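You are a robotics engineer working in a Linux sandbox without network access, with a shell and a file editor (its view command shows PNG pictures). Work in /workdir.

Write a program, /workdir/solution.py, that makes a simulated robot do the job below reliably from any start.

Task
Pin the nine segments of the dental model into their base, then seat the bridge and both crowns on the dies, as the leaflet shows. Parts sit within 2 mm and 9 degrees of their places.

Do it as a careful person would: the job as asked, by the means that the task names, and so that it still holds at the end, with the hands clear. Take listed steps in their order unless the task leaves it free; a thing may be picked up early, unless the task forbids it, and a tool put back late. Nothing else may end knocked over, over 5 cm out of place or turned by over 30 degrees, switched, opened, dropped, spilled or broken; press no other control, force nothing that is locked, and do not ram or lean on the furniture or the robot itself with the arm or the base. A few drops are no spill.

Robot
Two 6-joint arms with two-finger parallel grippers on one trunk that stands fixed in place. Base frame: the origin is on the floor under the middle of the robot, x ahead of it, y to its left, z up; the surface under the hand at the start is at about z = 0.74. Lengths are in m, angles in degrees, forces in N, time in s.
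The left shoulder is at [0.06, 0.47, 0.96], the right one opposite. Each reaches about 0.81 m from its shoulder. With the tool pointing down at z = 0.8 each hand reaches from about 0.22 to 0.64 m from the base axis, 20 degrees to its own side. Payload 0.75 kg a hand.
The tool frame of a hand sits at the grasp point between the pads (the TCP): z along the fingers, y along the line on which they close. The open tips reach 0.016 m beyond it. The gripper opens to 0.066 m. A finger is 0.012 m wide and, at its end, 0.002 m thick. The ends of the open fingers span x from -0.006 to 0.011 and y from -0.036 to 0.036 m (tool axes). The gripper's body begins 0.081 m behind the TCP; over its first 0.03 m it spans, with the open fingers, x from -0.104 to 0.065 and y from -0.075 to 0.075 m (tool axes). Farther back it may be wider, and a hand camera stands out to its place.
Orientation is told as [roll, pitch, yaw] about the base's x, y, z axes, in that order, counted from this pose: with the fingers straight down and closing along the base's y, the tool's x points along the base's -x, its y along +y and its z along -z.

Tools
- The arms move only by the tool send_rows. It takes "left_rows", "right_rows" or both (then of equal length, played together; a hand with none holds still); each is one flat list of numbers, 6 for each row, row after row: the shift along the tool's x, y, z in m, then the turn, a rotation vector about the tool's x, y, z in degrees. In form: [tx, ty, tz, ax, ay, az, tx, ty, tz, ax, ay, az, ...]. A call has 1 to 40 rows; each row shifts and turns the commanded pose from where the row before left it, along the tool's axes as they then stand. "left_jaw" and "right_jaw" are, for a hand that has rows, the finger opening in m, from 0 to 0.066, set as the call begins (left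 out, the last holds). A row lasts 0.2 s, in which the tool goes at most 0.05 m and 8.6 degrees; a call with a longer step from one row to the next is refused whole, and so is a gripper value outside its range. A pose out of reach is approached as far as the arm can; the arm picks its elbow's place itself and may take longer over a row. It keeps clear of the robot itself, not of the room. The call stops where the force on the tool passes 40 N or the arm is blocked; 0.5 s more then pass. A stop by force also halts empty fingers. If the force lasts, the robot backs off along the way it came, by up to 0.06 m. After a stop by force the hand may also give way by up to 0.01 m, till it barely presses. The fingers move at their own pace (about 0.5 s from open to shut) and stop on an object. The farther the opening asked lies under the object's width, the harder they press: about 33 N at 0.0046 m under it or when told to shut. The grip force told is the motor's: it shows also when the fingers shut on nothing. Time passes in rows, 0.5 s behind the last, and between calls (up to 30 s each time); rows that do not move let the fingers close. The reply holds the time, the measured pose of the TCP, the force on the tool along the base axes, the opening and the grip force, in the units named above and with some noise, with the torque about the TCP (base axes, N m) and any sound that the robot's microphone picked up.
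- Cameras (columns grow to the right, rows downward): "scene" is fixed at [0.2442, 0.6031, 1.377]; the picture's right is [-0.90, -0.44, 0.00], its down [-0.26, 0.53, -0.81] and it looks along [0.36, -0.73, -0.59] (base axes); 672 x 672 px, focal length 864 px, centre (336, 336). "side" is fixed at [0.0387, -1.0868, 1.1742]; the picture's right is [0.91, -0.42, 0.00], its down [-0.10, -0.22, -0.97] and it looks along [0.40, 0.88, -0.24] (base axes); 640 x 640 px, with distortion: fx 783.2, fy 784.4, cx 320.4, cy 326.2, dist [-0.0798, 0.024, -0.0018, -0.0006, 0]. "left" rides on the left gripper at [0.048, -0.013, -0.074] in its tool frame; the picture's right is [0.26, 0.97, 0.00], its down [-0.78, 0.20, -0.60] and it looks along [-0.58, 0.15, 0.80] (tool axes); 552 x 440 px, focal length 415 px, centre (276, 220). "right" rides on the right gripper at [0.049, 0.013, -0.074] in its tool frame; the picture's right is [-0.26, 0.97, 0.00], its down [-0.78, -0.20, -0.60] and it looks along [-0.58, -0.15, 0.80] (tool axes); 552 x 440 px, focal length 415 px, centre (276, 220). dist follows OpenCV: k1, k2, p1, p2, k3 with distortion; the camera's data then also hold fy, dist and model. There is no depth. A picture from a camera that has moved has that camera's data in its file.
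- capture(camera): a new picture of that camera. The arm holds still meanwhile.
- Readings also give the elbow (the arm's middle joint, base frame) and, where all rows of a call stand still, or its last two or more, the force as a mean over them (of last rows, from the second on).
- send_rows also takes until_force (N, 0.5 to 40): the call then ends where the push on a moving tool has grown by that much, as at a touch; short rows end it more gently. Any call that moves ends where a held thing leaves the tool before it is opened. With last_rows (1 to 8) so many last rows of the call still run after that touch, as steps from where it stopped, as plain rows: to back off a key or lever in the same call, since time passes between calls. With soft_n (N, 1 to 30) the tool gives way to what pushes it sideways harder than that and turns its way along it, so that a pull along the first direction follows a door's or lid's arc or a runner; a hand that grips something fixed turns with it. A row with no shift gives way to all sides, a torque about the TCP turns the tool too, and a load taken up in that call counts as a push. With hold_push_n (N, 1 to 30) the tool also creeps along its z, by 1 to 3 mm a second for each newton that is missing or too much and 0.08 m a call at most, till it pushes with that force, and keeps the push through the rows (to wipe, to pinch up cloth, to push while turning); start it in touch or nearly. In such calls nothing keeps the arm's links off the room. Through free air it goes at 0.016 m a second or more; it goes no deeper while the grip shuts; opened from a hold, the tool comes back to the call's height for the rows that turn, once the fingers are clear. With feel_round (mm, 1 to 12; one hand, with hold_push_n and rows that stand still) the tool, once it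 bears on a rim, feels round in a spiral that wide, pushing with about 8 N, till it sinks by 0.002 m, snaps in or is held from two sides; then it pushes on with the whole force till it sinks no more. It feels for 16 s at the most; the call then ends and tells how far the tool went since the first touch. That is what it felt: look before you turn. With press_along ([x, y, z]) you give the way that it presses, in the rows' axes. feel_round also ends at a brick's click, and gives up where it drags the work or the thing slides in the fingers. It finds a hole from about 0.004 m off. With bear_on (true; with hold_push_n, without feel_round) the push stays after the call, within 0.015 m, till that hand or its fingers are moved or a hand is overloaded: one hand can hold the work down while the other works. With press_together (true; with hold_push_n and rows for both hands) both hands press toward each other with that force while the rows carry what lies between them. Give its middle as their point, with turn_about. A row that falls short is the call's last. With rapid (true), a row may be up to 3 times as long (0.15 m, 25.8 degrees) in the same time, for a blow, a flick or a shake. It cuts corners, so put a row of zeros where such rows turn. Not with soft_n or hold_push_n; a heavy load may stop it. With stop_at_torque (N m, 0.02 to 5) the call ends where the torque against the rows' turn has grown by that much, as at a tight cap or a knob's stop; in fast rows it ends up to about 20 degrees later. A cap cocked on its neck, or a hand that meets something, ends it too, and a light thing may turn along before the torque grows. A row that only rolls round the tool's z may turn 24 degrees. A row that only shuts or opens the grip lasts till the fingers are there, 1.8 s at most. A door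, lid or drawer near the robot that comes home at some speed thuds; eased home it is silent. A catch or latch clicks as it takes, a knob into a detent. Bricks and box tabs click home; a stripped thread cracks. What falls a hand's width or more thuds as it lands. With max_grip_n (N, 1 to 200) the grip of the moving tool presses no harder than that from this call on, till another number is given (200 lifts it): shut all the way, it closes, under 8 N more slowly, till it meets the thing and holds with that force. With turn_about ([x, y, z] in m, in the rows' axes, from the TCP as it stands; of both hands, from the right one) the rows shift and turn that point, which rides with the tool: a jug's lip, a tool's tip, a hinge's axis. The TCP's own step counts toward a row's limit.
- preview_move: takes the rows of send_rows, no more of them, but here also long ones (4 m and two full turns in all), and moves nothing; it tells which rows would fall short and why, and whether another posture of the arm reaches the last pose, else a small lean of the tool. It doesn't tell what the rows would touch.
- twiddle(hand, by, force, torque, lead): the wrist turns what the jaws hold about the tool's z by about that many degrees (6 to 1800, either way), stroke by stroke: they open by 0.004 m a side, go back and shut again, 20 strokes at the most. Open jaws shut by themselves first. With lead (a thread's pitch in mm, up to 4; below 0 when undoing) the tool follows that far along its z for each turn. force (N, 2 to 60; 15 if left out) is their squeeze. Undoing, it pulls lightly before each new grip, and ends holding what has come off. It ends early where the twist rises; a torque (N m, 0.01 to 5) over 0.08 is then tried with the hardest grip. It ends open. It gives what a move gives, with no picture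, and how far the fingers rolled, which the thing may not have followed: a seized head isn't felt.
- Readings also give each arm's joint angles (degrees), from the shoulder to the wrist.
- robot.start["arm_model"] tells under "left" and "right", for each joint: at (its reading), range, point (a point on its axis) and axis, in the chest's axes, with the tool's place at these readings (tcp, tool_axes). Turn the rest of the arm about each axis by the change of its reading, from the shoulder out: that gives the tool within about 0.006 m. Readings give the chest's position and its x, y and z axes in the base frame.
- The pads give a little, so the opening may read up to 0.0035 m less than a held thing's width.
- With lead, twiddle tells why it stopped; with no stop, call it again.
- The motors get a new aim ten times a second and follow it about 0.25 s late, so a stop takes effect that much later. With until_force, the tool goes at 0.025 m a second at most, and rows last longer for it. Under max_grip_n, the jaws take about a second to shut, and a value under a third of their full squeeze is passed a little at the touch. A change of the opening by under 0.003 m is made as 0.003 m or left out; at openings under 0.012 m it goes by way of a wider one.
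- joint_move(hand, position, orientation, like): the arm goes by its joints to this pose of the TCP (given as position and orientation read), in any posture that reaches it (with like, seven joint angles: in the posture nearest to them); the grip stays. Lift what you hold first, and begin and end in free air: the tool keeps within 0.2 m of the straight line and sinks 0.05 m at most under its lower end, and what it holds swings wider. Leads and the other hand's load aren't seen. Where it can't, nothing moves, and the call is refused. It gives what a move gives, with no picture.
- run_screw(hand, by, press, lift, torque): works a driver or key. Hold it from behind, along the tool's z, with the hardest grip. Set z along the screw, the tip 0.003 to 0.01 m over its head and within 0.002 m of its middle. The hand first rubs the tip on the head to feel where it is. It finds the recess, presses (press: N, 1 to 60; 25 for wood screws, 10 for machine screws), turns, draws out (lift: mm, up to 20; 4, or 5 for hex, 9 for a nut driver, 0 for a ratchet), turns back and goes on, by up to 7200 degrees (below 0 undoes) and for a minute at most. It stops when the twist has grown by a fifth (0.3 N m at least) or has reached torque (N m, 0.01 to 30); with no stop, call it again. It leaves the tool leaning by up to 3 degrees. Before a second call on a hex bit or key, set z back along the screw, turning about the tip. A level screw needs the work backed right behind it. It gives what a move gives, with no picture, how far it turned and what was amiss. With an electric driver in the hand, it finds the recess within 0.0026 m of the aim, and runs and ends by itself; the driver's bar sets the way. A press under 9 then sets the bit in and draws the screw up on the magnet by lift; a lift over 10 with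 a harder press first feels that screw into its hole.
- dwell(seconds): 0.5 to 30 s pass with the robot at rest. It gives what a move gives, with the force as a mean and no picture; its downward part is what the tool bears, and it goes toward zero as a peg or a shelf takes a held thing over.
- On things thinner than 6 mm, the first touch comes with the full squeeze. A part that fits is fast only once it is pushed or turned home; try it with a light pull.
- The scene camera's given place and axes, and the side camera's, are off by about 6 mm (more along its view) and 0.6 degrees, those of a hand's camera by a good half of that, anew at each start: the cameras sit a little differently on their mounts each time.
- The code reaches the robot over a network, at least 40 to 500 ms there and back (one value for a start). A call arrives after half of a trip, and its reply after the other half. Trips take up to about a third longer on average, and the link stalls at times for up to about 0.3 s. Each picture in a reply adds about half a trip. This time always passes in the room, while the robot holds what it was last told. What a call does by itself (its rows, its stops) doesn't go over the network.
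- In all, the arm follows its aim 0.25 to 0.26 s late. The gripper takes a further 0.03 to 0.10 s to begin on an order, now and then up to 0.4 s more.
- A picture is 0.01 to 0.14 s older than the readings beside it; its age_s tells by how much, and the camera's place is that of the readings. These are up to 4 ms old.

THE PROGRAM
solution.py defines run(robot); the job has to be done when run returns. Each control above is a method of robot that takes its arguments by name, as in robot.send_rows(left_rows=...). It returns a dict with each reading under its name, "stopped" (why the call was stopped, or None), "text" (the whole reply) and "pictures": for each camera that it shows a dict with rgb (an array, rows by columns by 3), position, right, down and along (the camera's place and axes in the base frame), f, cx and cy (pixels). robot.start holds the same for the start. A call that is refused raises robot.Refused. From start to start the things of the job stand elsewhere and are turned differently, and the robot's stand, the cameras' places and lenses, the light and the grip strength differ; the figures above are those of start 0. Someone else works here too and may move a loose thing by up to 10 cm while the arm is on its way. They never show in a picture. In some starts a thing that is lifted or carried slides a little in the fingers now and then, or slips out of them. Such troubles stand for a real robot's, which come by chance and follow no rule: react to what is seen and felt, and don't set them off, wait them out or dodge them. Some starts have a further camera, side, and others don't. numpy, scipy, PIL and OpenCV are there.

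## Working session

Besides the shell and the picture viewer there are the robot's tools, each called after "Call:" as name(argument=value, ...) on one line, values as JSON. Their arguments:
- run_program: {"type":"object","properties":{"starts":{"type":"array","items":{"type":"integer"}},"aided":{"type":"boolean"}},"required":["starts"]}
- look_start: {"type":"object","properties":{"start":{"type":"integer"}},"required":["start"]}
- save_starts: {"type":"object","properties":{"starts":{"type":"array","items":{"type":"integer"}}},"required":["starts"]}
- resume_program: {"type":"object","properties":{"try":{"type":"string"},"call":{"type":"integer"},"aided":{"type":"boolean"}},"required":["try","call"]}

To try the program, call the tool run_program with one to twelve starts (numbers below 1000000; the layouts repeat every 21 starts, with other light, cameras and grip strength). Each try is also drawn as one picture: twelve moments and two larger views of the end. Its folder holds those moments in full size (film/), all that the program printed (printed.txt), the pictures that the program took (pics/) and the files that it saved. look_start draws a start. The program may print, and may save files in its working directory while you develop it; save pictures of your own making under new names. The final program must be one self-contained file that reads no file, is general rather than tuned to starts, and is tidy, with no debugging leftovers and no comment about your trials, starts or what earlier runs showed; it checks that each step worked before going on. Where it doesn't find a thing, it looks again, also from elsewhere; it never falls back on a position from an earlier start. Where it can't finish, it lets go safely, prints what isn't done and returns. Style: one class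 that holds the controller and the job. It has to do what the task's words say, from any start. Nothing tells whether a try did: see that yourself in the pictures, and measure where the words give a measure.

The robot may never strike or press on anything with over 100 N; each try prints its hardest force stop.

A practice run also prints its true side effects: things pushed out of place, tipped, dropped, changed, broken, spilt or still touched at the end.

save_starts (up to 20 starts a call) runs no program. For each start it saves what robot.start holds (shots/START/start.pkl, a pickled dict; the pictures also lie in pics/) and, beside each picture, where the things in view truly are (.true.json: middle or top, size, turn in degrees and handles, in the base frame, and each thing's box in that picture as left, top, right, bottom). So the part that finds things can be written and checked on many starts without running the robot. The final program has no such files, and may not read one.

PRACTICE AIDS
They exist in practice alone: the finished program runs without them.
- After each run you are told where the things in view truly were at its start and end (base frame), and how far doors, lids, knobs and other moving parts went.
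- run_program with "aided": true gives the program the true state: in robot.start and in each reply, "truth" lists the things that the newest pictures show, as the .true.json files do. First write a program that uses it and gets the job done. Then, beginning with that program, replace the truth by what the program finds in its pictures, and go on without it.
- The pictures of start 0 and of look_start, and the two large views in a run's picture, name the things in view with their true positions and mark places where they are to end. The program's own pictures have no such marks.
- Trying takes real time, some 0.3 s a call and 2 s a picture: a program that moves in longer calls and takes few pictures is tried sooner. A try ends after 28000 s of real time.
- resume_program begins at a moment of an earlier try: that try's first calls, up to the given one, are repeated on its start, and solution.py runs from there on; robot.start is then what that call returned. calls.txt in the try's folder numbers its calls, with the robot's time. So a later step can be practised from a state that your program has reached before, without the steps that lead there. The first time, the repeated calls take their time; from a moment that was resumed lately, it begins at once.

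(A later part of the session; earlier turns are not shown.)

```bash
cd /workdir; sed -n 1,420p job.py
```

```text
"""Pins the nine segments of a dental model into their base, then seats the bridge and the crowns.

Lengths are in mm and poses are 4 x 4 matrices. One Kalman filter holds the poses of all things together with
the errors of the arms; it is fed by fitting the outlines of solid models to the hand cameras' pictures. While
one hand sets a part, the other watches it from the side.
"""
from itertools import product
from types import SimpleNamespace

import cv2
import numpy as np
from scipy.spatial import ConvexHull
from scipy.spatial.transform import Rotation

# ---------------------------------------------------------------------------------------------------- geometry

UP = np.array([0., 0., 1.])
DOWN = np.diag([-1., 1., -1.])


def pose(rotation=np.eye(3), place=(0, 0, 0)):
    matrix = np.eye(4)
    matrix[:3, :3], matrix[:3, 3] = rotation, place
    return matrix


def rotation_of(vector):
    return cv2.Rodrigues(np.asarray(vector, float))[0]


def vector_of(rotation):
    return Rotation.from_matrix(rotation).as_rotvec()


def at(x, y, z, yaw=0.):
    """An upright pose, turned by yaw degrees."""
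    return pose(rotation_of(UP * np.radians(yaw)), (x, y, z))


def raised(matrix, height):
    return at(0, 0, height) @ matrix


def inverse(matrix):
    return pose(matrix[:3, :3].T, -matrix[:3, :3].T @ matrix[:3, 3])


def put(matrix, points):
    return np.asarray(points) @ matrix[:3, :3].T + matrix[:3, 3]


def step(twist):
    """The pose that a shift and a rotation vector lead to."""
    return pose(rotation_of(twist[3:]), twist[:3])


def gap(start, end):
    """The shift and rotation vector from one pose to another, in the axes of the first."""
    between = inverse(start) @ end
    return np.r_[between[:3, 3], vector_of(between[:3, :3])]


def adjoint(matrix):
    """Carries small twists out of a frame into its parent."""
    rotation = matrix[:3, :3]
    return np.block([[rotation, np.cross(matrix[:3, 3], rotation.T).T], [np.zeros((3, 3)), rotation]])


def aimed(azimuth, tilt):
    """Tool axes with the fingers leaning from straight down toward the azimuth."""
    return rotation_of([0, 0, np.radians(azimuth)]) @ rotation_of([0, -np.radians(tilt), 0]) @ DOWN


def unit(vectors):
    return vectors / (np.linalg.norm(vectors, axis=-1, keepdims=True) + 1e-12)


def spread(shift, turn):
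    """A pose's covariance from its deviations in mm and degrees."""
    return np.diag(np.r_[np.broadcast_to(shift, 3), np.radians(np.broadcast_to(turn, 3))] ** 2)


# -------------------------------------------------------------------------------------------------------- arms

SIDE = {'left': 1, 'right': -1}
OTHER = {'left': 'right', 'right': 'left'}
UPPER_ARM, FOREARM, WRIST = np.hypot(60, 300), 300., 199.7
SAG, FRICTION = np.radians([[0, -1.35, -.4, 0, -.2, 0], [.25, .85, .35, .18, .2, .26]])
DECISIVE = np.radians([.35, .5, .6, .7, .7, .7])
JOINT_RANGE = np.radians([[-170, 170], [-100, 68], [4, 175], [-170, 170], [3, 124], [-170, 170]])


def shoulder(hand):
    return np.array([60., 470. * SIDE[hand], 960.])


def forward(hand, joints):
    """The tool's pose, the joints' twists and the elbow's place."""
    turning, bending = UP * -SIDE[hand], np.array([0., 1., 0.])
    links = ((0, 0, 0), (0, 0, 0), (60, 0, 300), (0, 0, 0), (0, 0, FOREARM), (0, 0, 0))
    rotation, place, axes, places = np.eye(3), shoulder(hand), [], []
    for link, axis, angle in zip(links, (turning, bending, bending, turning, bending, turning), joints):
        place = place + rotation @ link
        axes.append(rotation @ axis)
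        places.append(place)
        rotation = rotation @ rotation_of(axis * angle)
    return pose(rotation, place + WRIST * rotation[:, 2]), np.c_[np.cross(places, axes), axes].T, places[2]


def reach_left(hand, tool):
    """How much farther the arm could stretch."""
    return UPPER_ARM + FOREARM - np.linalg.norm(put(tool, -WRIST * UP) - shoulder(hand))


def solve_arm(hand, tool):
    """The joint angles for a tool pose, elbow up; None out of reach."""
    wrist = put(tool, -WRIST * UP) - shoulder(hand)
    cosine = (wrist @ wrist - UPPER_ARM ** 2 - FOREARM ** 2) / (2 * UPPER_ARM * FOREARM)
    if abs(cosine) > 0.9995:
        return None
    bend, lean, waist = np.arccos(cosine), np.arctan2(60, 300), np.arctan2(wrist[1], wrist[0])
    upper = (np.arctan2(np.hypot(*wrist[:2]), wrist[2]) - lean
             - np.arctan2(FOREARM * np.sin(bend), UPPER_ARM + FOREARM * cosine))
    rest = (rotation_of(UP * waist) @ rotation_of([0, upper + bend + lean, 0])).T @ tool[:3, :3]
    sign = -SIDE[hand]
    joints = np.array([sign * waist, upper, bend + lean, sign * np.arctan2(rest[1, 2], rest[0, 2]),
                       np.arccos(np.clip(rest[2, 2], -1, 1)), sign * np.arctan2(rest[2, 1], -rest[2, 0])])
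    return joints if np.all((joints > JOINT_RANGE[:, 0]) & (joints < JOINT_RANGE[:, 1])) else None


def trail_terms(hand, joints, ways):
    """How the joints' sags and frictions add up to their lag behind the command when they slide these ways."""
    loads = np.ones(6)
    loads[1] = np.linalg.norm((put(forward(hand, joints)[0], -100 * UP) - shoulder(hand))[:2]) / 550
    return loads[:, None] * np.c_[np.eye(6), np.diag(ways)]


def tool_from(position, orientation):
    return pose(Rotation.from_euler('xyz', orientation, degrees=True).as_matrix() @ DOWN, np.array(position) * 1e3)


def read_joints(reply, hand):
    """The joint angles that agree best with all readings of an arm."""
    joints = np.radians(np.delete(reply[hand + '_joint angles'], 2))
    read = tool_from(reply[hand + '_position'], reply[hand + '_orientation'])
    tool, twists, elbow = forward(hand, joints)
    weights = np.r_[1, 1, 1, np.full(3, np.degrees(1))]
    rows = np.vstack([weights[:, None] * adjoint(inverse(tool)) @ twists, np.degrees(np.eye(6)),
                      (adjoint(at(*-elbow)) @ twists)[:3] * [1, 1, 0, 0, 0, 0]])
    misses = np.r_[weights * gap(tool, read), np.zeros(6), np.array(reply[hand + '_elbow']) * 1e3 - elbow]
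    return joints + np.linalg.lstsq(rows, misses, rcond=None)[0]


# ------------------------------------------------------------------------------------------------ solid models

# What sets a colour off from the pale bench, as weights of red, green and blue.
TINT = {'pale': (0, 0, 0), 'dark': (-1 / 3, -1 / 3, -1 / 3), 'tan': (.5, .5, -1), 'red': (1, -.7, -.3),
        'green': (-.7, .8, -.4), 'blue': (-.6, -.5, .8), 'purple': (.3, -1, .5), 'gold': (.4, .3, -1)}


def box(xs, ys, zs):
    return np.array(list(product(xs, ys, zs)), float)


def rings(x, y, levels, oval=1., turn=0., corners=10):
    """Corners of a round body with the given (height, radius) levels."""
    angles = (np.arange(corners) + .5) * 2 * np.pi / corners
    points = [(r * np.cos(a), r * oval * np.sin(a), z) for z, r in levels for a in angles]
    return put(at(x, y, 0, -np.degrees(turn)), points)


def slab(half_outline, levels):
    """Corners of a plate that is symmetric about its x axis, with the given (height, inset) levels."""
    outline = np.vstack([half_outline, np.array(half_outline)[::-1] * [1, -1]])
    normals = unit(np.roll(outline, -1, 0) - outline)[:, ::-1] * [1, -1]
    before = np.roll(normals, 1, 0)
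    outward = (normals + before) / (1 + (normals * before).sum(1))[:, None]
    return np.vstack([np.c_[outline - inset * outward, np.full(len(outline), z)] for z, inset in levels])


def model(pieces, spacing=.6):
    """A body made of convex (corners, colour) pieces, with points along all their edges."""
    solids, samples = [], []
    for index, (corners, colour) in enumerate(pieces):
        hull = ConvexHull(corners)
        centre = corners.mean(0)
        radius = np.linalg.norm(corners - centre, axis=1).max()
        solids.append(SimpleNamespace(planes=np.unique(hull.equations.round(5), axis=0), corners=corners,
                                      centre=centre, radius=radius, tint=TINT[colour]))
        for face, side in product(range(len(hull.simplices)), range(3)):
            normal, next_normal = hull.equations[[face, hull.neighbors[face, side]], :3]
            if face < hull.neighbors[face, side] and normal @ next_normal < .9999:
                start, end = corners[np.delete(hull.simplices[face], side)]
                count = int(np.linalg.norm(end - start) / (spacing * max(1., radius / 25))) + 1
                samples += [np.r_[start + (end - start) * (i + .5) / count, (end - start) / count,
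                                  normal, next_normal, index] for i in range(count)]
    points, runs, normals, next_normals, owners = np.split(np.array(samples), [3, 6, 9, 12], axis=1)
    return SimpleNamespace(solids=solids, points=points, runs=runs, normals=normals, next_normals=next_normals,
                           owners=owners[:, 0].astype(int))


def entry(planes, origins, rays):
    """How far along each ray a convex solid begins; infinite where the ray's line misses it."""
    rates = rays @ planes[:, :3].T + 1e-9
    crossings = -(origins @ planes[:, :3].T + planes[:, 3]) / rates
    near = np.where(rates < 0, crossings, -np.inf).max(-1)
    return np.where(near < np.where(rates > 0, crossings, np.inf).min(-1), near, np.inf)


def clearance(bodies, points):
    """The least distance (or a little less) from the points to the (pose, model) bodies."""
    return min((put(inverse(place), points) @ solid.planes[:, :3].T + solid.planes[:, 3]).max(1).min()
               for place, shape in bodies for solid in shape.solids)


# A segment's x runs along the arch, its y toward the tongue, and z = 0 is its sole. Its gum is a profile swept
# through (x, y, turn) stations; teeth are (x, y, half length, half width, height, turn); a die has
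# (x, y, stump radius, collar radius); the first pin is the thick one.
TOOTH = ((0, .88), (.32, 1.01), (.62, 1.), (.96, .74), (1., .58))
SHOULDER, STUMP_TOP = 15., 20.
CROSS_PINS = ((0, -3.56), (0, 3.56))
SEGMENTS = {
    'front teeth segment': dict(
        seat=(-23.14, -2.76, -75.61), stand='left stand', slot=(-16.27, 2.81), pins=((-12.28, 3.62), (13.25, 2.42)),
        stations=((-14.9, 6.7, 1.04), (-10.67, 1.08, .68), (-5.56, -2.04, .34), (0, -3.05, 0), (5.44, -2.12, -.3),
                  (10.88, .38, -.62), (16.4, 4.78, -.75)),
        teeth=((-13.15, 4.42, 3.25, 2.63, 7.7, .95), (-7.73, -.61, 4.25, 2.73, 8.4, .55),
               (.35, -2.68, 4.38, 2.7, 8.4, -.03), (7.57, -.97, 3.31, 2.63, 7.7, -.41),
               (13.59, 2.68, 3.88, 3.47, 8.35, -.67))),
    'canine segment': dict(
        seat=(-17.12, 15.62, -142.87), stand='left stand', slot=(30.16, 0), pins=CROSS_PINS,
        stations=((-3.5, 0, .09), (3.5, 0, -.11)), teeth=((0, 0, 3.9, 3.73, 8.4, 0),)),
    'purple die': dict(
        seat=(-10.8, -19.38, -27.36), stand='right stand', slot=(-35.9, 0), pins=CROSS_PINS,
        stations=((-3.63, 0, .08), (3.63, 0, -.07)), die=(0, .14, 1.97, 3.53)),
    'premolar segment': dict(
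        seat=(-7.09, 20.92, -156.76), stand='right stand', slot=(-71.38, 0), pins=((-3.51, -.1), (3.45, -.13)),
        stations=((-7.4, 0, .11), (0, -.45, 0), (7.4, 0, -.13)),
        teeth=((-3.95, -.05, 3.88, 4.62, 7.5, .03), (3.75, -.05, 3.92, 4.62, 7.6, -.05))),
    'bare ridge segment': dict(
        seat=(-3.8, -22.41, -19.94), stand='right stand', slot=(71.19, 0), pins=CROSS_PINS,
        stations=((-3.47, 0, .04), (3.47, 0, -.05))),
    'blue die': dict(
        seat=(5.49, 25.11, -168.21), stand='right stand', slot=(37.76, 0), pins=CROSS_PINS,
        stations=((-5.42, 0, .06), (5.42, 0, -.07)), die=(-.05, .14, 3.42, 5.1)),
    'red die': dict(
        seat=(5.21, -25.02, -12.48), stand='left stand', slot=(-64.4, 0), pins=CROSS_PINS,
        stations=((-5.41, 0, .06), (5.41, 0, -.06)), die=(-.05, .12, 3.42, 5.1)),
    'green die': dict(
        seat=(17.55, 26.8, -175.86), stand='left stand', slot=(64.41, 0), pins=CROSS_PINS,
        stations=((-6.28, 0, .06), (6.28, 0, -.06)), die=(.92, .08, 3.42, 5.1)),
    'back molar segment': dict(
        seat=(18.69, -26.8, -3.93), stand='right stand', slot=(0, 0), pins=((-3.81, .03), (3.96, .03)),
        stations=((-7.8, 0, .08), (0, -.3, 0), (7.9, 0, -.08)), teeth=((-2.35, 0, 5.5, 5.45, 7.15, 0),)),
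}
CROWN = ((0, 4.6), (2.8, 5.1), (5.3, 5.05), (7.6, 3.9), (8, 3.))


def segment(name, seat, stand, slot, pins, stations, teeth=(), die=None):
    top = 14.9 if teeth else 12.55 if die else 14.
    across, heights = np.array([(-6.77, 0), (6.77, 0), (-6.77, 10.1), (6.77, 10.1), (-4.55, top), (4.55, top)]).T
    sections = [np.c_[x + across * np.sin(a), y + across * np.cos(a), heights] for x, y, a in stations]
    pieces = [(np.vstack(pair), 'tan') for pair in zip(sections, sections[1:])]
    pieces += [(rings(*pins[0], ((0, 1.22), (-7.4, 1.22), (-11, .35))), 'tan'),
               (rings(*pins[1], ((0, .82), (-5.3, .82), (-8.7, .3))), 'tan')]
    for x, y, length, width, height, turn in teeth:
        pieces.append((rings(x, y, [(top + z * height, r * length) for z, r in TOOTH], width / length, turn), 'tan'))
    holds = [(x, y, top + .5) for x, y, *_ in teeth] or [(0, 0, 7.5)]
    if len(teeth) > 2:
        holds.append(np.mean([holds[0], holds[-1]], 0))
    if die:
        x, y, stump, collar = die
        pieces += [(rings(x, y, ((top, .9 * collar), (SHOULDER, collar)), corners=12), 'tan'),
                   (rings(x, y, ((SHOULDER, stump), (STUMP_TOP, .87 * stump)), corners=16), name.split()[0])]
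        holds = [(x, y, SHOULDER + 1.1)]
    return SimpleNamespace(shape=model(pieces), support=stand, slot=at(*slot, 0), seat=at(*seat[:2], 0, seat[2]),
                           hand=stand.split()[0], holds=holds, depth=11., pins=pins,
                           feet=np.c_[pins, (-11, -8.7)])


def stump_place(die):
    return put(at(*SEGMENTS[die]['seat'][:2], 0, SEGMENTS[die]['seat'][2]), (*SEGMENTS[die]['die'][:2], SHOULDER))


def crown(die, colour, slot):
    return SimpleNamespace(shape=model([(rings(0, 0, CROWN, corners=16), colour)]), support='tile', hand='right',
                           slot=at(slot, 0, 0), seat=at(*stump_place(die), SEGMENTS[die]['seat'][2]),
                           holds=[(0, 0, 1.8)], depth=STUMP_TOP - SHOULDER, pins=(), feet=np.zeros((1, 3)))


def bridge():
    small, big = stump_place('purple die'), stump_place('red die')
    yaw = np.degrees(np.arctan2(*(big - small)[1::-1]))
    units = ((-9.2, .72), (-1.6, .7), (7.8, 1.))
    pieces = [(rings(x, 0, [(z, r * size) for z, r in CROWN], corners=16), 'dark') for x, size in units]
    return SimpleNamespace(shape=model(pieces), support='tile', hand='right', slot=at(0, 0, 0, 90),
                           seat=at(*big, yaw) @ at(-7.8, 0, 0), holds=[(x, 0, 1.8) for x, _ in units],
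                           depth=STUMP_TOP - SHOULDER, pins=(), feet=np.array([(x, 0, 0) for x, _ in units[::2]]))


# The parts in the leaflet's order.
PARTS = {name: segment(name, **sizes) for name, sizes in SEGMENTS.items()}
PARTS.update({'silver bridge': bridge(), 'gold crown': crown('blue die', 'gold', -45),
              'white crown': crown('green die', 'pale', 45)})

BENCH = 740.
BLOCK = ((37.6, 32), (28.3, 40.5), (12.6, 40.3), (-24.4, 29.4), (-39.1, 13.8))
RIM = ((41.5, 34.3), (29.9, 44.5), (12.2, 44.3), (-26.7, 33.1), (-43.1, 15.5))
HOLES = [(rings(*put(part.seat, (*pin, 0))[:2], ((-.2, radius), (.03, radius)), corners=12), 'dark')
         for part in PARTS.values() for pin, radius in zip(part.pins, (1.42, 1.02))]
STAND = model([(slab(((90, 22.5), (88.5, 24), (-88.5, 24), (-90, 22.5)), ((0, .5), (-.8, 0), (-22, 0))), 'dark')])
TILE = model([(slab(((65, 23), (64, 24), (-64, 24), (-65, 23)), ((0, .4), (-.6, 0), (-6, 0))), 'dark')])
BASE = model([(slab(RIM, ((-13.7, 1.15), (-15, 0), (-19.7, .5))), 'blue'),
              (slab(BLOCK, ((0, 0), (-13.7, -.25))), 'pale')] + HOLES)

# What carries the parts: its model, the height of its top, the hand that looks for it and how it may be turned.
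SUPPORTS = {
    'base': SimpleNamespace(shape=BASE, top=BENCH + 43.7, hand='right', yaws=range(-12, 13, 6)),
    'left stand': SimpleNamespace(shape=STAND, top=BENCH + 22, hand='left', yaws=range(-150, -29, 6)),
    'right stand': SimpleNamespace(shape=STAND, top=BENCH + 22, hand='right', yaws=range(-150, -29, 6)),
    'tile': SimpleNamespace(shape=TILE, top=BENCH + 6, hand='right', yaws=range(-150, -29, 6)),
}
SHAPES = {name: thing.shape for name, thing in {**SUPPORTS, **PARTS}.items()}

# The hand in tool axes; a finger's y counts from its pad. With the tool leaning, NIB is the fingers' lowest spot.
FINGER_ROOT = box((-15.2, 16.25), (3.85, 19.05), (-22,))
FINGERTIP = np.vstack([box((-1.25, 8.7), (0, 1.6), (16.55,)), FINGER_ROOT])
FINGER_BACK = np.vstack([FINGER_ROOT, box((-32, 32), (2, 42), (-81,))])
FINGERS = {sign: model([(piece * [1, sign, 1], 'dark') for piece in (FINGERTIP, FINGER_BACK)]) for sign in (1, -1)}
PALM = model([(piece, 'dark') for piece in (
    box((-107, -20), (-24, 24), (-135, -81)), box((-32, 32), (-75, 75), (-118, -81)),
    box((-35, 35), (-35, 35), (-240, -118)), box((30, 68), (-32, 32), (-100, -65)))], spacing=4)
NIB = np.array([8., 0., 16.5])
PAD_GIVE = 1.6


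def fingers(tool, opening):
    return [(tool @ at(0, sign * opening / 2, 0), shape) for sign, shape in FINGERS.items()]


def whole_hand(tool, opening):
    return fingers(tool, opening) + [(tool, PALM)]


def cloud(bodies, every=1):
    return np.vstack([put(place, shape.points[::every]) for place, shape in bodies])


def overlap(bodies, points, margin):
    """How far the (pose, model) bodies must rise to be clear of the points and of the bench."""
    rise = -np.inf
    for place, shape in bodies:
        local = put(inverse(place), points)
        for solid in shape.solids:
            rise = max(rise, BENCH + margin - put(place, solid.corners)[:, 2].min(),
                       -entry(solid.planes - [0, 0, 0, margin], local, place[2, :3]).min(initial=np.inf))
    return rise


def loosened(width):
    """The least opening that lets go of a width; the jaws reach narrower ones only by way of a wider one."""
    return max(width + 4, 12)


def release_height(tool, width, points):
    """How far over this pose the fingers can let go without touching the points."""
    near = points[np.linalg.norm(points - tool[:3, 3], axis=1) < 60]
    return max(0., *(overlap(fingers(tool, opening), near, .4) for opening in np.linspace(width, loosened(width), 3)))


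def pinch(points, tool):
    """Where the pads would meet a part: (middle along y, width, skew of the line between the two in degrees)."""
    x, y, z = put(inverse(tool), points).T
    back = 16.55 - z
    between = (back > 0) & (x > -1.25 - .362 * back) & (x < 8.7 + .196 * back)
    if between.sum() < 6:
        return 0., 0., 90.
    sides = []
    for sign in (1, -1):
        out = (sign * y - .1 * back)[between]
        weights = np.exp((out - out.max()) / .2)
        sides.append(np.r_[weights @ np.c_[x, z][between] / weights.sum(), sign * out.max()])
    width = sides[0][2] - sides[1][2]
    return (sides[0][2] + sides[1][2]) / 2, width, np.degrees(np.arctan2(np.hypot(*(sides[0] - sides[1])[:2]), width))


# ---------------------------------------------------------------------------------------------------- pictures

def camera_pose(shot):
    left, _, right = np.linalg.svd(np.array([shot['right'], shot['down'], shot['along']]).T)
    return pose(left @ right, np.array(shot['position']) * 1e3)


def project(picture, points):
    """Pixels of points in the camera's axes."""
    return points[..., :2] / np.maximum(points[..., 2:], 1.) * picture.focal + picture.centre


def rays_through(picture, pixels):
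    return unit(np.c_[(pixels - picture.centre) / picture.focal, np.ones(len(pixels))])


def colours_at(image, pixels):
    pixels = pixels.astype(np.float32)
    return cv2.remap(image, pixels[..., 0], pixels[..., 1], cv2.INTER_LINEAR, borderMode=cv2.BORDER_REPLICATE)


def in_view(picture, pixels, border=4):
    return np.all((pixels > border) & (pixels < picture.size - 1 - border), axis=-1)


def cast(bodies, origin, rays):
    """For each ray the first (body, piece) that it meets, (-1, -1) for none, and that piece's tint."""
    depths, hits, tints = np.full(len(rays), np.inf), np.full((len(rays), 2), -1), np.zeros((len(rays), 3))
    for number, (place, shape) in enumerate(bodies):
        start, directions = put(inverse(place), origin), rays @ place[:3, :3]
        for index, solid in enumerate(shape.solids):
            toward = solid.centre - start
            near = np.flatnonzero(toward @ toward - np.maximum(directions @ toward, 0) ** 2 < solid.radius ** 2)
            if len(near):
```

```bash
cd /workdir; sed -n 420,780p job.py
```

```text
            if len(near):
                found = entry(solid.planes, start, directions[near])
                first = (found > 0) & (found < depths[near])
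                depths[near[first]], hits[near[first]], tints[near[first]] = found[first], (number, index), solid.tint
    return hits, tints


def find_edges(picture, pixels, normals, tints, reach):
    """How far along each normal the colour changes most steeply in the expected way, and whether it does at all."""
    steps = np.arange(-reach - 2, reach + 2.1, .5)
    colours = colours_at(picture.image, pixels[:, None] + normals[:, None] * steps[:, None])
    inner, outer = (colours[:, :-4] + colours[:, 1:-3]) / 2, (colours[:, 3:-1] + colours[:, 4:]) / 2
    changes = np.linalg.norm(inner - outer, axis=2)
    # Ratios of colours hold in light and shade alike.
    scores = changes * np.clip((np.log((inner + 10) / (outer + 10)) * tints[:, None]).sum(2) / .08, 0, 1)
    best = np.clip(np.argmax(scores * np.exp(-.5 * (steps[2:-2] / (reach + 1)) ** 2), 1), 1, scores.shape[1] - 2)
    before, peak, after = (scores[np.arange(len(best)), best + i] for i in (-1, 0, 1))
    between = np.clip(.5 * (before - after) / np.minimum(before - 2 * peak + after, -1e-6), -1, 1)
    return steps[best + 2] + .5 * between, peak > 11


# ----------------------------------------------------------------------------------------------------- the job

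FRAMES = [hand + kind for hand in SIDE for kind in ('', ' joints', ' camera')] + list(SHAPES)
SLOT = {name: slice(6 * i, 6 * i + 6) for i, name in enumerate(FRAMES)}
SWAY = spread(1., .3)
CRUISE = BENCH + 88
STROKE, HOVER, DRIFT = 7., 1.5, .2


class Trouble(Exception):
    """A step did not work."""


class DentalJob:
    """The controller of both arms and the job that it does."""

    def __init__(self, robot):
        self.robot = robot
        self.reply = robot.start
        self.random = np.random.default_rng(0)
        self.joints = {hand: read_joints(robot.start, hand) for hand in SIDE}
        self.offsets = {hand: np.zeros(6) for hand in SIDE}
        self.parent, self.local = {}, {}
        self.covariance = np.zeros((6 * len(FRAMES),) * 2)
        self.command, self.mount = {}, {}
        self.leaning = {hand: 0. for hand in SIDE}
        self.trail = {hand: np.r_[SAG, FRICTION] for hand in SIDE}
        self.trail_doubt = {hand: np.diag(np.radians([.05] + [.25] * 5 + [.1, .2] + [.1] * 4) ** 2) for hand in SIDE}
        self.done = []
        for hand in SIDE:
            self.mount[hand] = inverse(forward(hand, self.joints[hand])[0]) @ camera_pose(robot.start['pictures'][hand])
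            self.assume(hand, None, np.eye(4), SWAY)
            self.assume(hand + ' camera', hand, self.mount[hand], spread(3, .2))
            self.covariance[SLOT[hand + ' joints'], SLOT[hand + ' joints']] = np.diag(np.radians([1.5, 1, 1, 3, 3, 1.5]) ** 2)

    # ------------------------------------------------------------------------------------ where things are

    def assume(self, name, parent, place, covariance):
        """Forgets what was known of a frame and puts it at a place in its parent."""
        self.parent[name], self.local[name] = parent, place
        self.covariance[SLOT[name]] = self.covariance[:, SLOT[name]] = 0
        self.loosen(name, covariance)

    def loosen(self, name, covariance):
        self.covariance[SLOT[name], SLOT[name]] += covariance

    def slacken(self, name, degrees):
        """Allows for a part's having turned so far: in a hand mostly about the line between the pads."""
        if self.parent[name] in SIDE:
            to_pads = adjoint(inverse(self.local[name]) @ at(*NIB))
            self.loosen(name, to_pads @ spread(.08 * degrees, np.array([.4, 1, .4]) * degrees) @ to_pads.T)
        else:
            self.loosen(name, spread(.2 * degrees, degrees))

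    def world(self, name):
        if name in SIDE:
            return forward(name, self.joints[name] + self.offsets[name])[0] @ self.local[name]
        return self.world(self.parent[name]) @ self.local[name] if self.parent[name] else self.local[name]

    def twists(self, name):
        """How each error of the estimate would move a frame."""
        twists = self.twists(self.parent[name]) if self.parent[name] else np.zeros((6, len(self.covariance)))
        twists[:, SLOT[name]] = adjoint(self.world(name))
        if name in SIDE:
            twists[:, SLOT[name + ' joints']] = forward(name, self.joints[name] + self.offsets[name])[1]
        return twists

    def relative_twists(self, name, viewer):
        return adjoint(inverse(self.world(name))) @ (self.twists(name) - self.twists(viewer))

    def hand_over(self, name, parent):
        """From now on the part moves with another parent."""
        change = np.eye(len(self.covariance))
        change[SLOT[name]] = self.relative_twists(name, parent)
        self.covariance = change @ self.covariance @ change.T
        self.parent[name], self.local[name] = parent, inverse(self.world(parent)) @ self.world(name)

    def snapshot(self):
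        return dict(self.parent), dict(self.local), dict(self.offsets), self.covariance.copy()

    def restore(self, snapshot, correction=None):
        self.parent, self.local, self.offsets, self.covariance = (kept.copy() for kept in snapshot)
        if correction is not None:
            self.local = {name: place @ step(correction[SLOT[name]]) for name, place in self.local.items()}
            self.offsets = {hand: old + correction[SLOT[hand + ' joints']] for hand, old in self.offsets.items()}

    def opening(self, hand):
        return self.reply[hand + '_grip_width'] * 1e3

    def things(self, without=()):
        """(pose, model) of all things that stand somewhere."""
        return [(self.world(name), shape) for name, shape in SHAPES.items()
                if name in self.local and self.parent[name] not in SIDE and name not in without]

    # ---------------------------------------------------------------------------------------------- seeing

    def capture(self, hand):
        shot = self.robot.capture(camera=hand)['pictures'][hand]
        # The joints creep, so the camera's own place is fresher than the last move's readings.
        joints = solve_arm(hand, camera_pose(shot) @ inverse(self.mount[hand]))
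        self.joints[hand] = self.joints[hand] if joints is None else joints
        self.loosen(hand, spread(.08, .05))
        return SimpleNamespace(hand=hand, camera=hand + ' camera', image=shot['rgb'].astype(np.float32), focal=shot['f'],
                               centre=np.array([shot['cx'], shot['cy']]) - .5, size=np.array(shot['rgb'].shape[1::-1]))

    def outline(self, picture, names):
        """Points where the named things' outlines should show in the picture, and the change of colour there."""
        scene = [(name, self.world(name), shape) for name, shape in SHAPES.items() if name in self.local]
        for hand in SIDE:
            body = fingers if hand == picture.hand else whole_hand
            scene += [(hand, *piece) for piece in body(self.world(hand), self.opening(hand))]
        camera = self.world(picture.camera)
        found = []
        for number, (name, place, shape) in enumerate(scene):
            if name in names:
                view = inverse(camera) @ place
                points, turn = put(view, shape.points), view[:3, :3].T
                facing = [(points * (normals @ turn)).sum(1) < 0 for normals in (shape.normals, shape.next_normals)]
                rim = (facing[0] != facing[1]) & (points[:, 2] > 30) & in_view(picture, project(picture, points))
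                if name in SIDE:
                    rim &= shape.points[:, 2] > -20
                points, runs = points[rim], shape.runs[rim] @ turn
                across = np.cross(points, runs)
                across *= np.sign((across * ((shape.normals + shape.next_normals)[rim] @ turn)).sum(1))[:, None]
                lengths = np.linalg.norm(project(picture, points + runs) - project(picture, points), axis=1)
                found.append(np.c_[points, across, lengths, np.full(len(points), number), shape.owners[rim]])
        found = np.vstack(found)
        points, across, owners = found[:, :3], found[:, 3:6], found[:, 7:].astype(int)
        across = across / (np.linalg.norm(across[:, :2], axis=1, keepdims=True) + 1e-9)
        pixels, normals = project(picture, points), across[:, :2]
        probes = np.vstack([pixels + normals * out for out in (-2.5, -.4, 2.)])
        hits, tints = cast([body[1:] for body in scene], camera[:3, 3], rays_through(picture, probes) @ camera[:3, :3].T)
        hits, tints = hits.reshape(3, -1, 2), tints.reshape(3, -1, 3)
        hiding = np.array([name in SIDE and name not in names for name, _, _ in scene] + [False])
        change = tints[1] - tints[2]
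        keep = (hits[1] == owners).all(1) & ~hiding[hits[..., 0]].any(0) & change.any(1)
        points, across = points[keep], across[keep]
        slopes = picture.focal / points[:, 2:] * across @ camera[:3, :3].T
        return SimpleNamespace(
            names=np.array([name for name, _, _ in scene])[owners[keep, 0]], points=put(camera, points),
            pixels=pixels[keep], normals=normals[keep], weights=np.minimum(found[keep, 6] / 2, 1),
            tints=(change[keep] / np.abs(change[keep]).sum(1, keepdims=True) ** .5).astype(np.float32),
            slopes=np.c_[slopes, np.cross(put(camera, points), slopes)])

    def search(self, names, pictures):
        """A correction that brings the first named thing, with those on it, near its outline in the pictures."""
        place = self.world(names[0])
        twists = self.relative_twists(names[0], pictures[0].camera)
        root = np.linalg.cholesky(twists @ self.covariance @ twists.T + spread(.01, .01))
        views, stiffness = [], np.zeros((6, 6))
        for picture in pictures:
            outline = self.outline(picture, names)
            if len(outline.points):
                some = self.random.choice(len(outline.points), 160, p=outline.weights / outline.weights.sum())
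                to_camera, points = inverse(self.world(picture.camera)), outline.points[some]
                pixels = outline.pixels[some]
                moves = np.array([project(picture, put(to_camera, points + twist[:3] + np.cross(twist[3:], points))) - pixels
                                  for twist in (adjoint(place) @ root).T * .01]) / .01
                views.append((picture, pixels, outline.normals[some], outline.tints[some], moves.astype(np.float32)))
                stiffness += np.einsum('ink,jnk->ij', moves, moves) / 160 / len(pictures)
        widest = np.sqrt(np.linalg.eigvalsh(stiffness)[-1])
        guesses = self.random.standard_normal((int(np.clip(400 * widest, 600, 9000)), 6)) * 1.5
        guesses[0] = 0
        for radius in (7, 5, 3.5, 2.5, 2, 1.5, 1.5)[0 if widest > 8 else 2:]:
            scores = -.004 * (guesses ** 2).sum(1)
            for picture, pixels, normals, tints, moves in views:
                image = cv2.GaussianBlur(picture.image, (0, 0), radius / 2.5)
                moved = pixels + np.tensordot(guesses, moves, 1)
                inner, outer = (colours_at(image, moved + normals * out) for out in (-radius, radius))
                contrast = np.einsum('gnc,nc->gn', inner - outer, tints) / ((inner + outer) @ np.full(3, 1 / 6, np.float32) + 25)
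                scores += (np.tanh(contrast / .3).clip(-.3) * in_view(picture, moved, 0)).mean(1) / len(views)
            best = guesses[np.argsort(-scores)[:40]]
            scatter = np.linalg.cholesky(np.linalg.inv(2 * np.eye(6) + stiffness / (.4 * radius) ** 2))
            guesses = np.vstack([best, np.repeat(best, 20, 0) + self.random.standard_normal((800, 6)) @ scatter.T])
        return self.covariance @ twists.T @ np.linalg.solve(root.T, best[0])

    def shown(self, names, pictures):
        """The share of the named things' outlines that the pictures show where they are expected."""
        found = total = 0.
        for picture in pictures:
            outline = self.outline(picture, names)
            if len(outline.points):
                misses, sharp = find_edges(picture, outline.pixels, outline.normals, outline.tints, 2)
                found += outline.weights @ (sharp & (np.abs(misses) < 1))
                total += outline.weights.sum()
        return found / max(total, 20)

    def weigh_edges(self, picture, names, reach, correction):
        """What the edges near the outlines tell of the estimate's errors: an information matrix and vector."""
        information, pull = np.zeros_like(self.covariance), np.zeros(len(self.covariance))
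        outline = self.outline(picture, names)
        if not len(outline.points):
            return information, pull
        misses, sharp = find_edges(picture, outline.pixels, outline.normals, outline.tints, reach)
        weights = outline.weights * sharp / (1 + (misses / (.3 * reach + .1)) ** 2) ** 2 / .5 ** 2
        for name in set(outline.names):
            mine = outline.names == name
            rows = outline.slopes[mine] @ (self.twists(name) - self.twists(picture.camera))
            # Blur and tint may swell or shift an outline as a whole, which tells nothing of its pose.
            bias = np.c_[np.ones(mine.sum()), outline.normals[mine]]
            weighted = weights[mine, None] * bias
            taken_up = np.linalg.solve(bias.T @ weighted + np.diag(np.array([.3, .15, .15]) ** -2), weighted.T)
            weighing = weights[mine] * rows.T - rows.T @ weighted @ taken_up
            information += weighing @ rows
            pull += weighing @ (misses[mine] + rows @ correction)
        return information, pull

    def observe(self, name, *pictures, least=.5):
        """Fits a thing, and the parts on it, to the pictures. Returns the share of the outline that was found;
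        with less than the least share the estimate stays as it was and 0 is returned."""
        names = [name] + [part for part in PARTS if self.parent.get(part) == name]
        before = self.snapshot()
        if name in SIDE:
            correction, reaches = np.zeros(len(self.covariance)), (24, 16, 12, 8, 5, 3, 2, 2)
        else:
            correction, reaches = self.search(names, pictures), (4, 3, 2, 2, 2)
        for reach in reaches:
            self.restore(before, correction)
            information, pull = map(sum, zip(*(self.weigh_edges(each, names, reach, correction) for each in pictures)))
            covariance = np.linalg.solve(np.eye(len(pull)) + self.covariance @ information, self.covariance)
            correction = covariance @ pull
        self.restore(before, correction)
        self.covariance = (covariance + covariance.T) / 2
        share = self.shown(names, pictures)
        if share < least:
            self.restore(before)
        return share * (share >= least)

    def follow(self, name, pictures):
        """Fits a part to the pictures; if they don't agree well, allows for its having turned farther."""
        before, fits = self.snapshot(), []
        for degrees in (0, 5, 14):
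            self.restore(before)
            self.slacken(name, degrees)
            share = self.observe(name, *pictures)
            fits.append((share * (1 - degrees / 140), self.snapshot()))
            if share > .8:
                break
        share, state = max(fits, key=lambda fit: fit[0])
        self.restore(state if share else before)
        return share

    def likely_places(self, name, picture):
        """Where a support's footprint shows best in the picture, laid flat on the bench."""
        support, cell = SUPPORTS[name], 2.5
        solid = support.shape.solids[0]
        x, y = np.meshgrid(np.arange(240, 800, cell), np.arange(-500, 500, cell), indexing='ij')
        camera = self.world(picture.camera)
        points = np.dstack([x, y, np.full(x.shape, support.top + solid.corners[:, 2].mean())])
        pixels = project(picture, put(inverse(camera), points))
        rays = unit(points.reshape(-1, 3) - camera[:3, 3])
        hits, _ = cast(fingers(self.world(picture.hand), self.opening(picture.hand)), camera[:3, 3], rays)
        seen = cv2.erode((in_view(picture, pixels) & (hits[:, 0] < 0).reshape(x.shape)).astype(np.float32), np.ones((5, 5)))
        flat = colours_at(cv2.GaussianBlur(picture.image, (0, 0), .8), pixels)
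        level = np.log(flat + 10) @ np.float32(np.array(solid.tint) - (name == 'base') * np.mean(solid.tint))
        around = cv2.blur(level * seen, (13, 13)) / (cv2.blur(seen, (13, 13)) + 1e-3)
        level = np.tanh((level - around) / .25) * seen
        scores = []
        for yaw in support.yaws:
            kernel = np.zeros((91, 91), np.float32)
            corners = put(at(0, 0, 0, yaw), solid.corners)[:, 1::-1] / cell + 45
            border = cv2.convexHull(corners.round().astype(np.int32))
            cv2.drawContours(kernel, [border], 0, 1, 2 if name == 'base' else cv2.FILLED)
            scores.append(cv2.filter2D(level.astype(np.float32), -1, kernel - cv2.blur(kernel, (9, 9))))
        best, turned = np.max(scores, 0), np.argmax(scores, 0)
        if name != 'base':
            best[y * SIDE[support.hand] < -40] = 0
        for _ in range(7):
            spot = np.unravel_index(best.argmax(), best.shape)
            best[np.hypot(x - x[spot], y - y[spot]) < 25] = 0
            yield at(x[spot], y[spot], support.top, support.yaws[turned[spot]])

    def spot(self, name, picture):
        """Looks for a support all over the picture."""
        before, fits = self.snapshot(), []
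        for place in list(self.likely_places(name, picture)):
            self.restore(before)
            if name not in self.local:
                for part_name, part in PARTS.items():
                    if part.support == name:
                        self.assume(part_name, name, part.slot, spread((.2, .2, .1), (.5, .5, 1)))
            self.assume(name, None, place, spread((25, 25, .5), (.1, .1, 5)))
            # The place was taken from this picture, so it shares the camera's error.
            twists = self.relative_twists(name, picture.camera)
            sight = unit(put(inverse(place), self.world(picture.camera)[:3, 3]))
            rows = np.vstack([np.cross(sight, np.eye(3)) @ twists[:3], twists[5] * 100])
            gain = self.covariance @ rows.T @ np.linalg.inv(rows @ self.covariance @ rows.T + 5 ** 2 * np.eye(4))
            self.covariance -= gain @ rows @ self.covariance
            share = self.observe(name, picture, least=.6)
            fits.append((share, self.snapshot()))
            if share > .8:
                break
        share, state = max(fits, key=lambda fit: fit[0])
        self.restore(state if share else before)
        return share > 0

    # ---------------------------------------------------------------------------------------------- moving

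    def note(self, reply):
        """Takes in new readings. What was learnt of an arm in one posture fades as it moves to another."""
        self.reply = reply
        for hand in SIDE:
            joints = read_joints(reply, hand)
            travel, self.joints[hand] = np.abs(joints - self.joints[hand]), joints
            keep = np.exp(-max(travel.sum() - .006, 0) / 3)
            self.local[hand] = step(keep * gap(np.eye(4), self.local[hand]))
            self.covariance[SLOT[hand]] *= keep
            self.covariance[:, SLOT[hand]] *= keep
            self.loosen(hand, (1 - keep ** 2) * SWAY)
            self.trail_doubt[hand] += np.diag(min(travel.max(), .4) ** 1.4 * np.r_[.004, [.016] * 5, [.004] * 6]) ** 2

    def joints_for(self, hand, tool):
        """The readings at which the tool truly has this pose."""
        joints = solve_arm(hand, tool @ inverse(self.local[hand]))
        if joints is None:
            raise Trouble(f'a pose is out of the {hand} arm\'s reach')
        return joints - self.offsets[hand]

    def lead(self, hand, goal, ways):
        """The command that holds the joints at a goal against their weight, and against friction along the ways."""
        command = goal + trail_terms(hand, goal, ways) @ self.trail[hand]
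        command[2] = max(command[2], np.radians(14))
        return command

    def learn_trail(self, hand, start, ways):
        """Notes how far the joints that slid stayed behind their command."""
        joints, doubt = self.joints[hand], self.trail_doubt[hand]
        rows = trail_terms(hand, joints, ways)
        surprise = solve_arm(hand, self.command[hand]) - joints - rows @ self.trail[hand]
        slid = (np.abs(ways) == 1) & ((ways * (joints - start) > np.radians(.15)) | (ways * surprise > 0))
        tool, twists, _ = forward(hand, joints)
        scatter = np.linalg.solve(adjoint(inverse(tool)) @ twists, spread(.45, .2) ** .5)[slid]
        rows, noise = rows[slid], scatter @ scatter.T + np.radians(.025) ** 2 * np.eye(slid.sum())
        gain = doubt @ rows.T @ np.linalg.inv(rows @ doubt @ rows.T + noise)
        self.trail[hand] += gain @ surprise[slid]
        doubt -= gain @ rows @ doubt

    def command_joints(self, hand, joints):
        tool = forward(hand, joints)[0]
        position = (tool[:3, 3] / 1e3).round(4).tolist()
```

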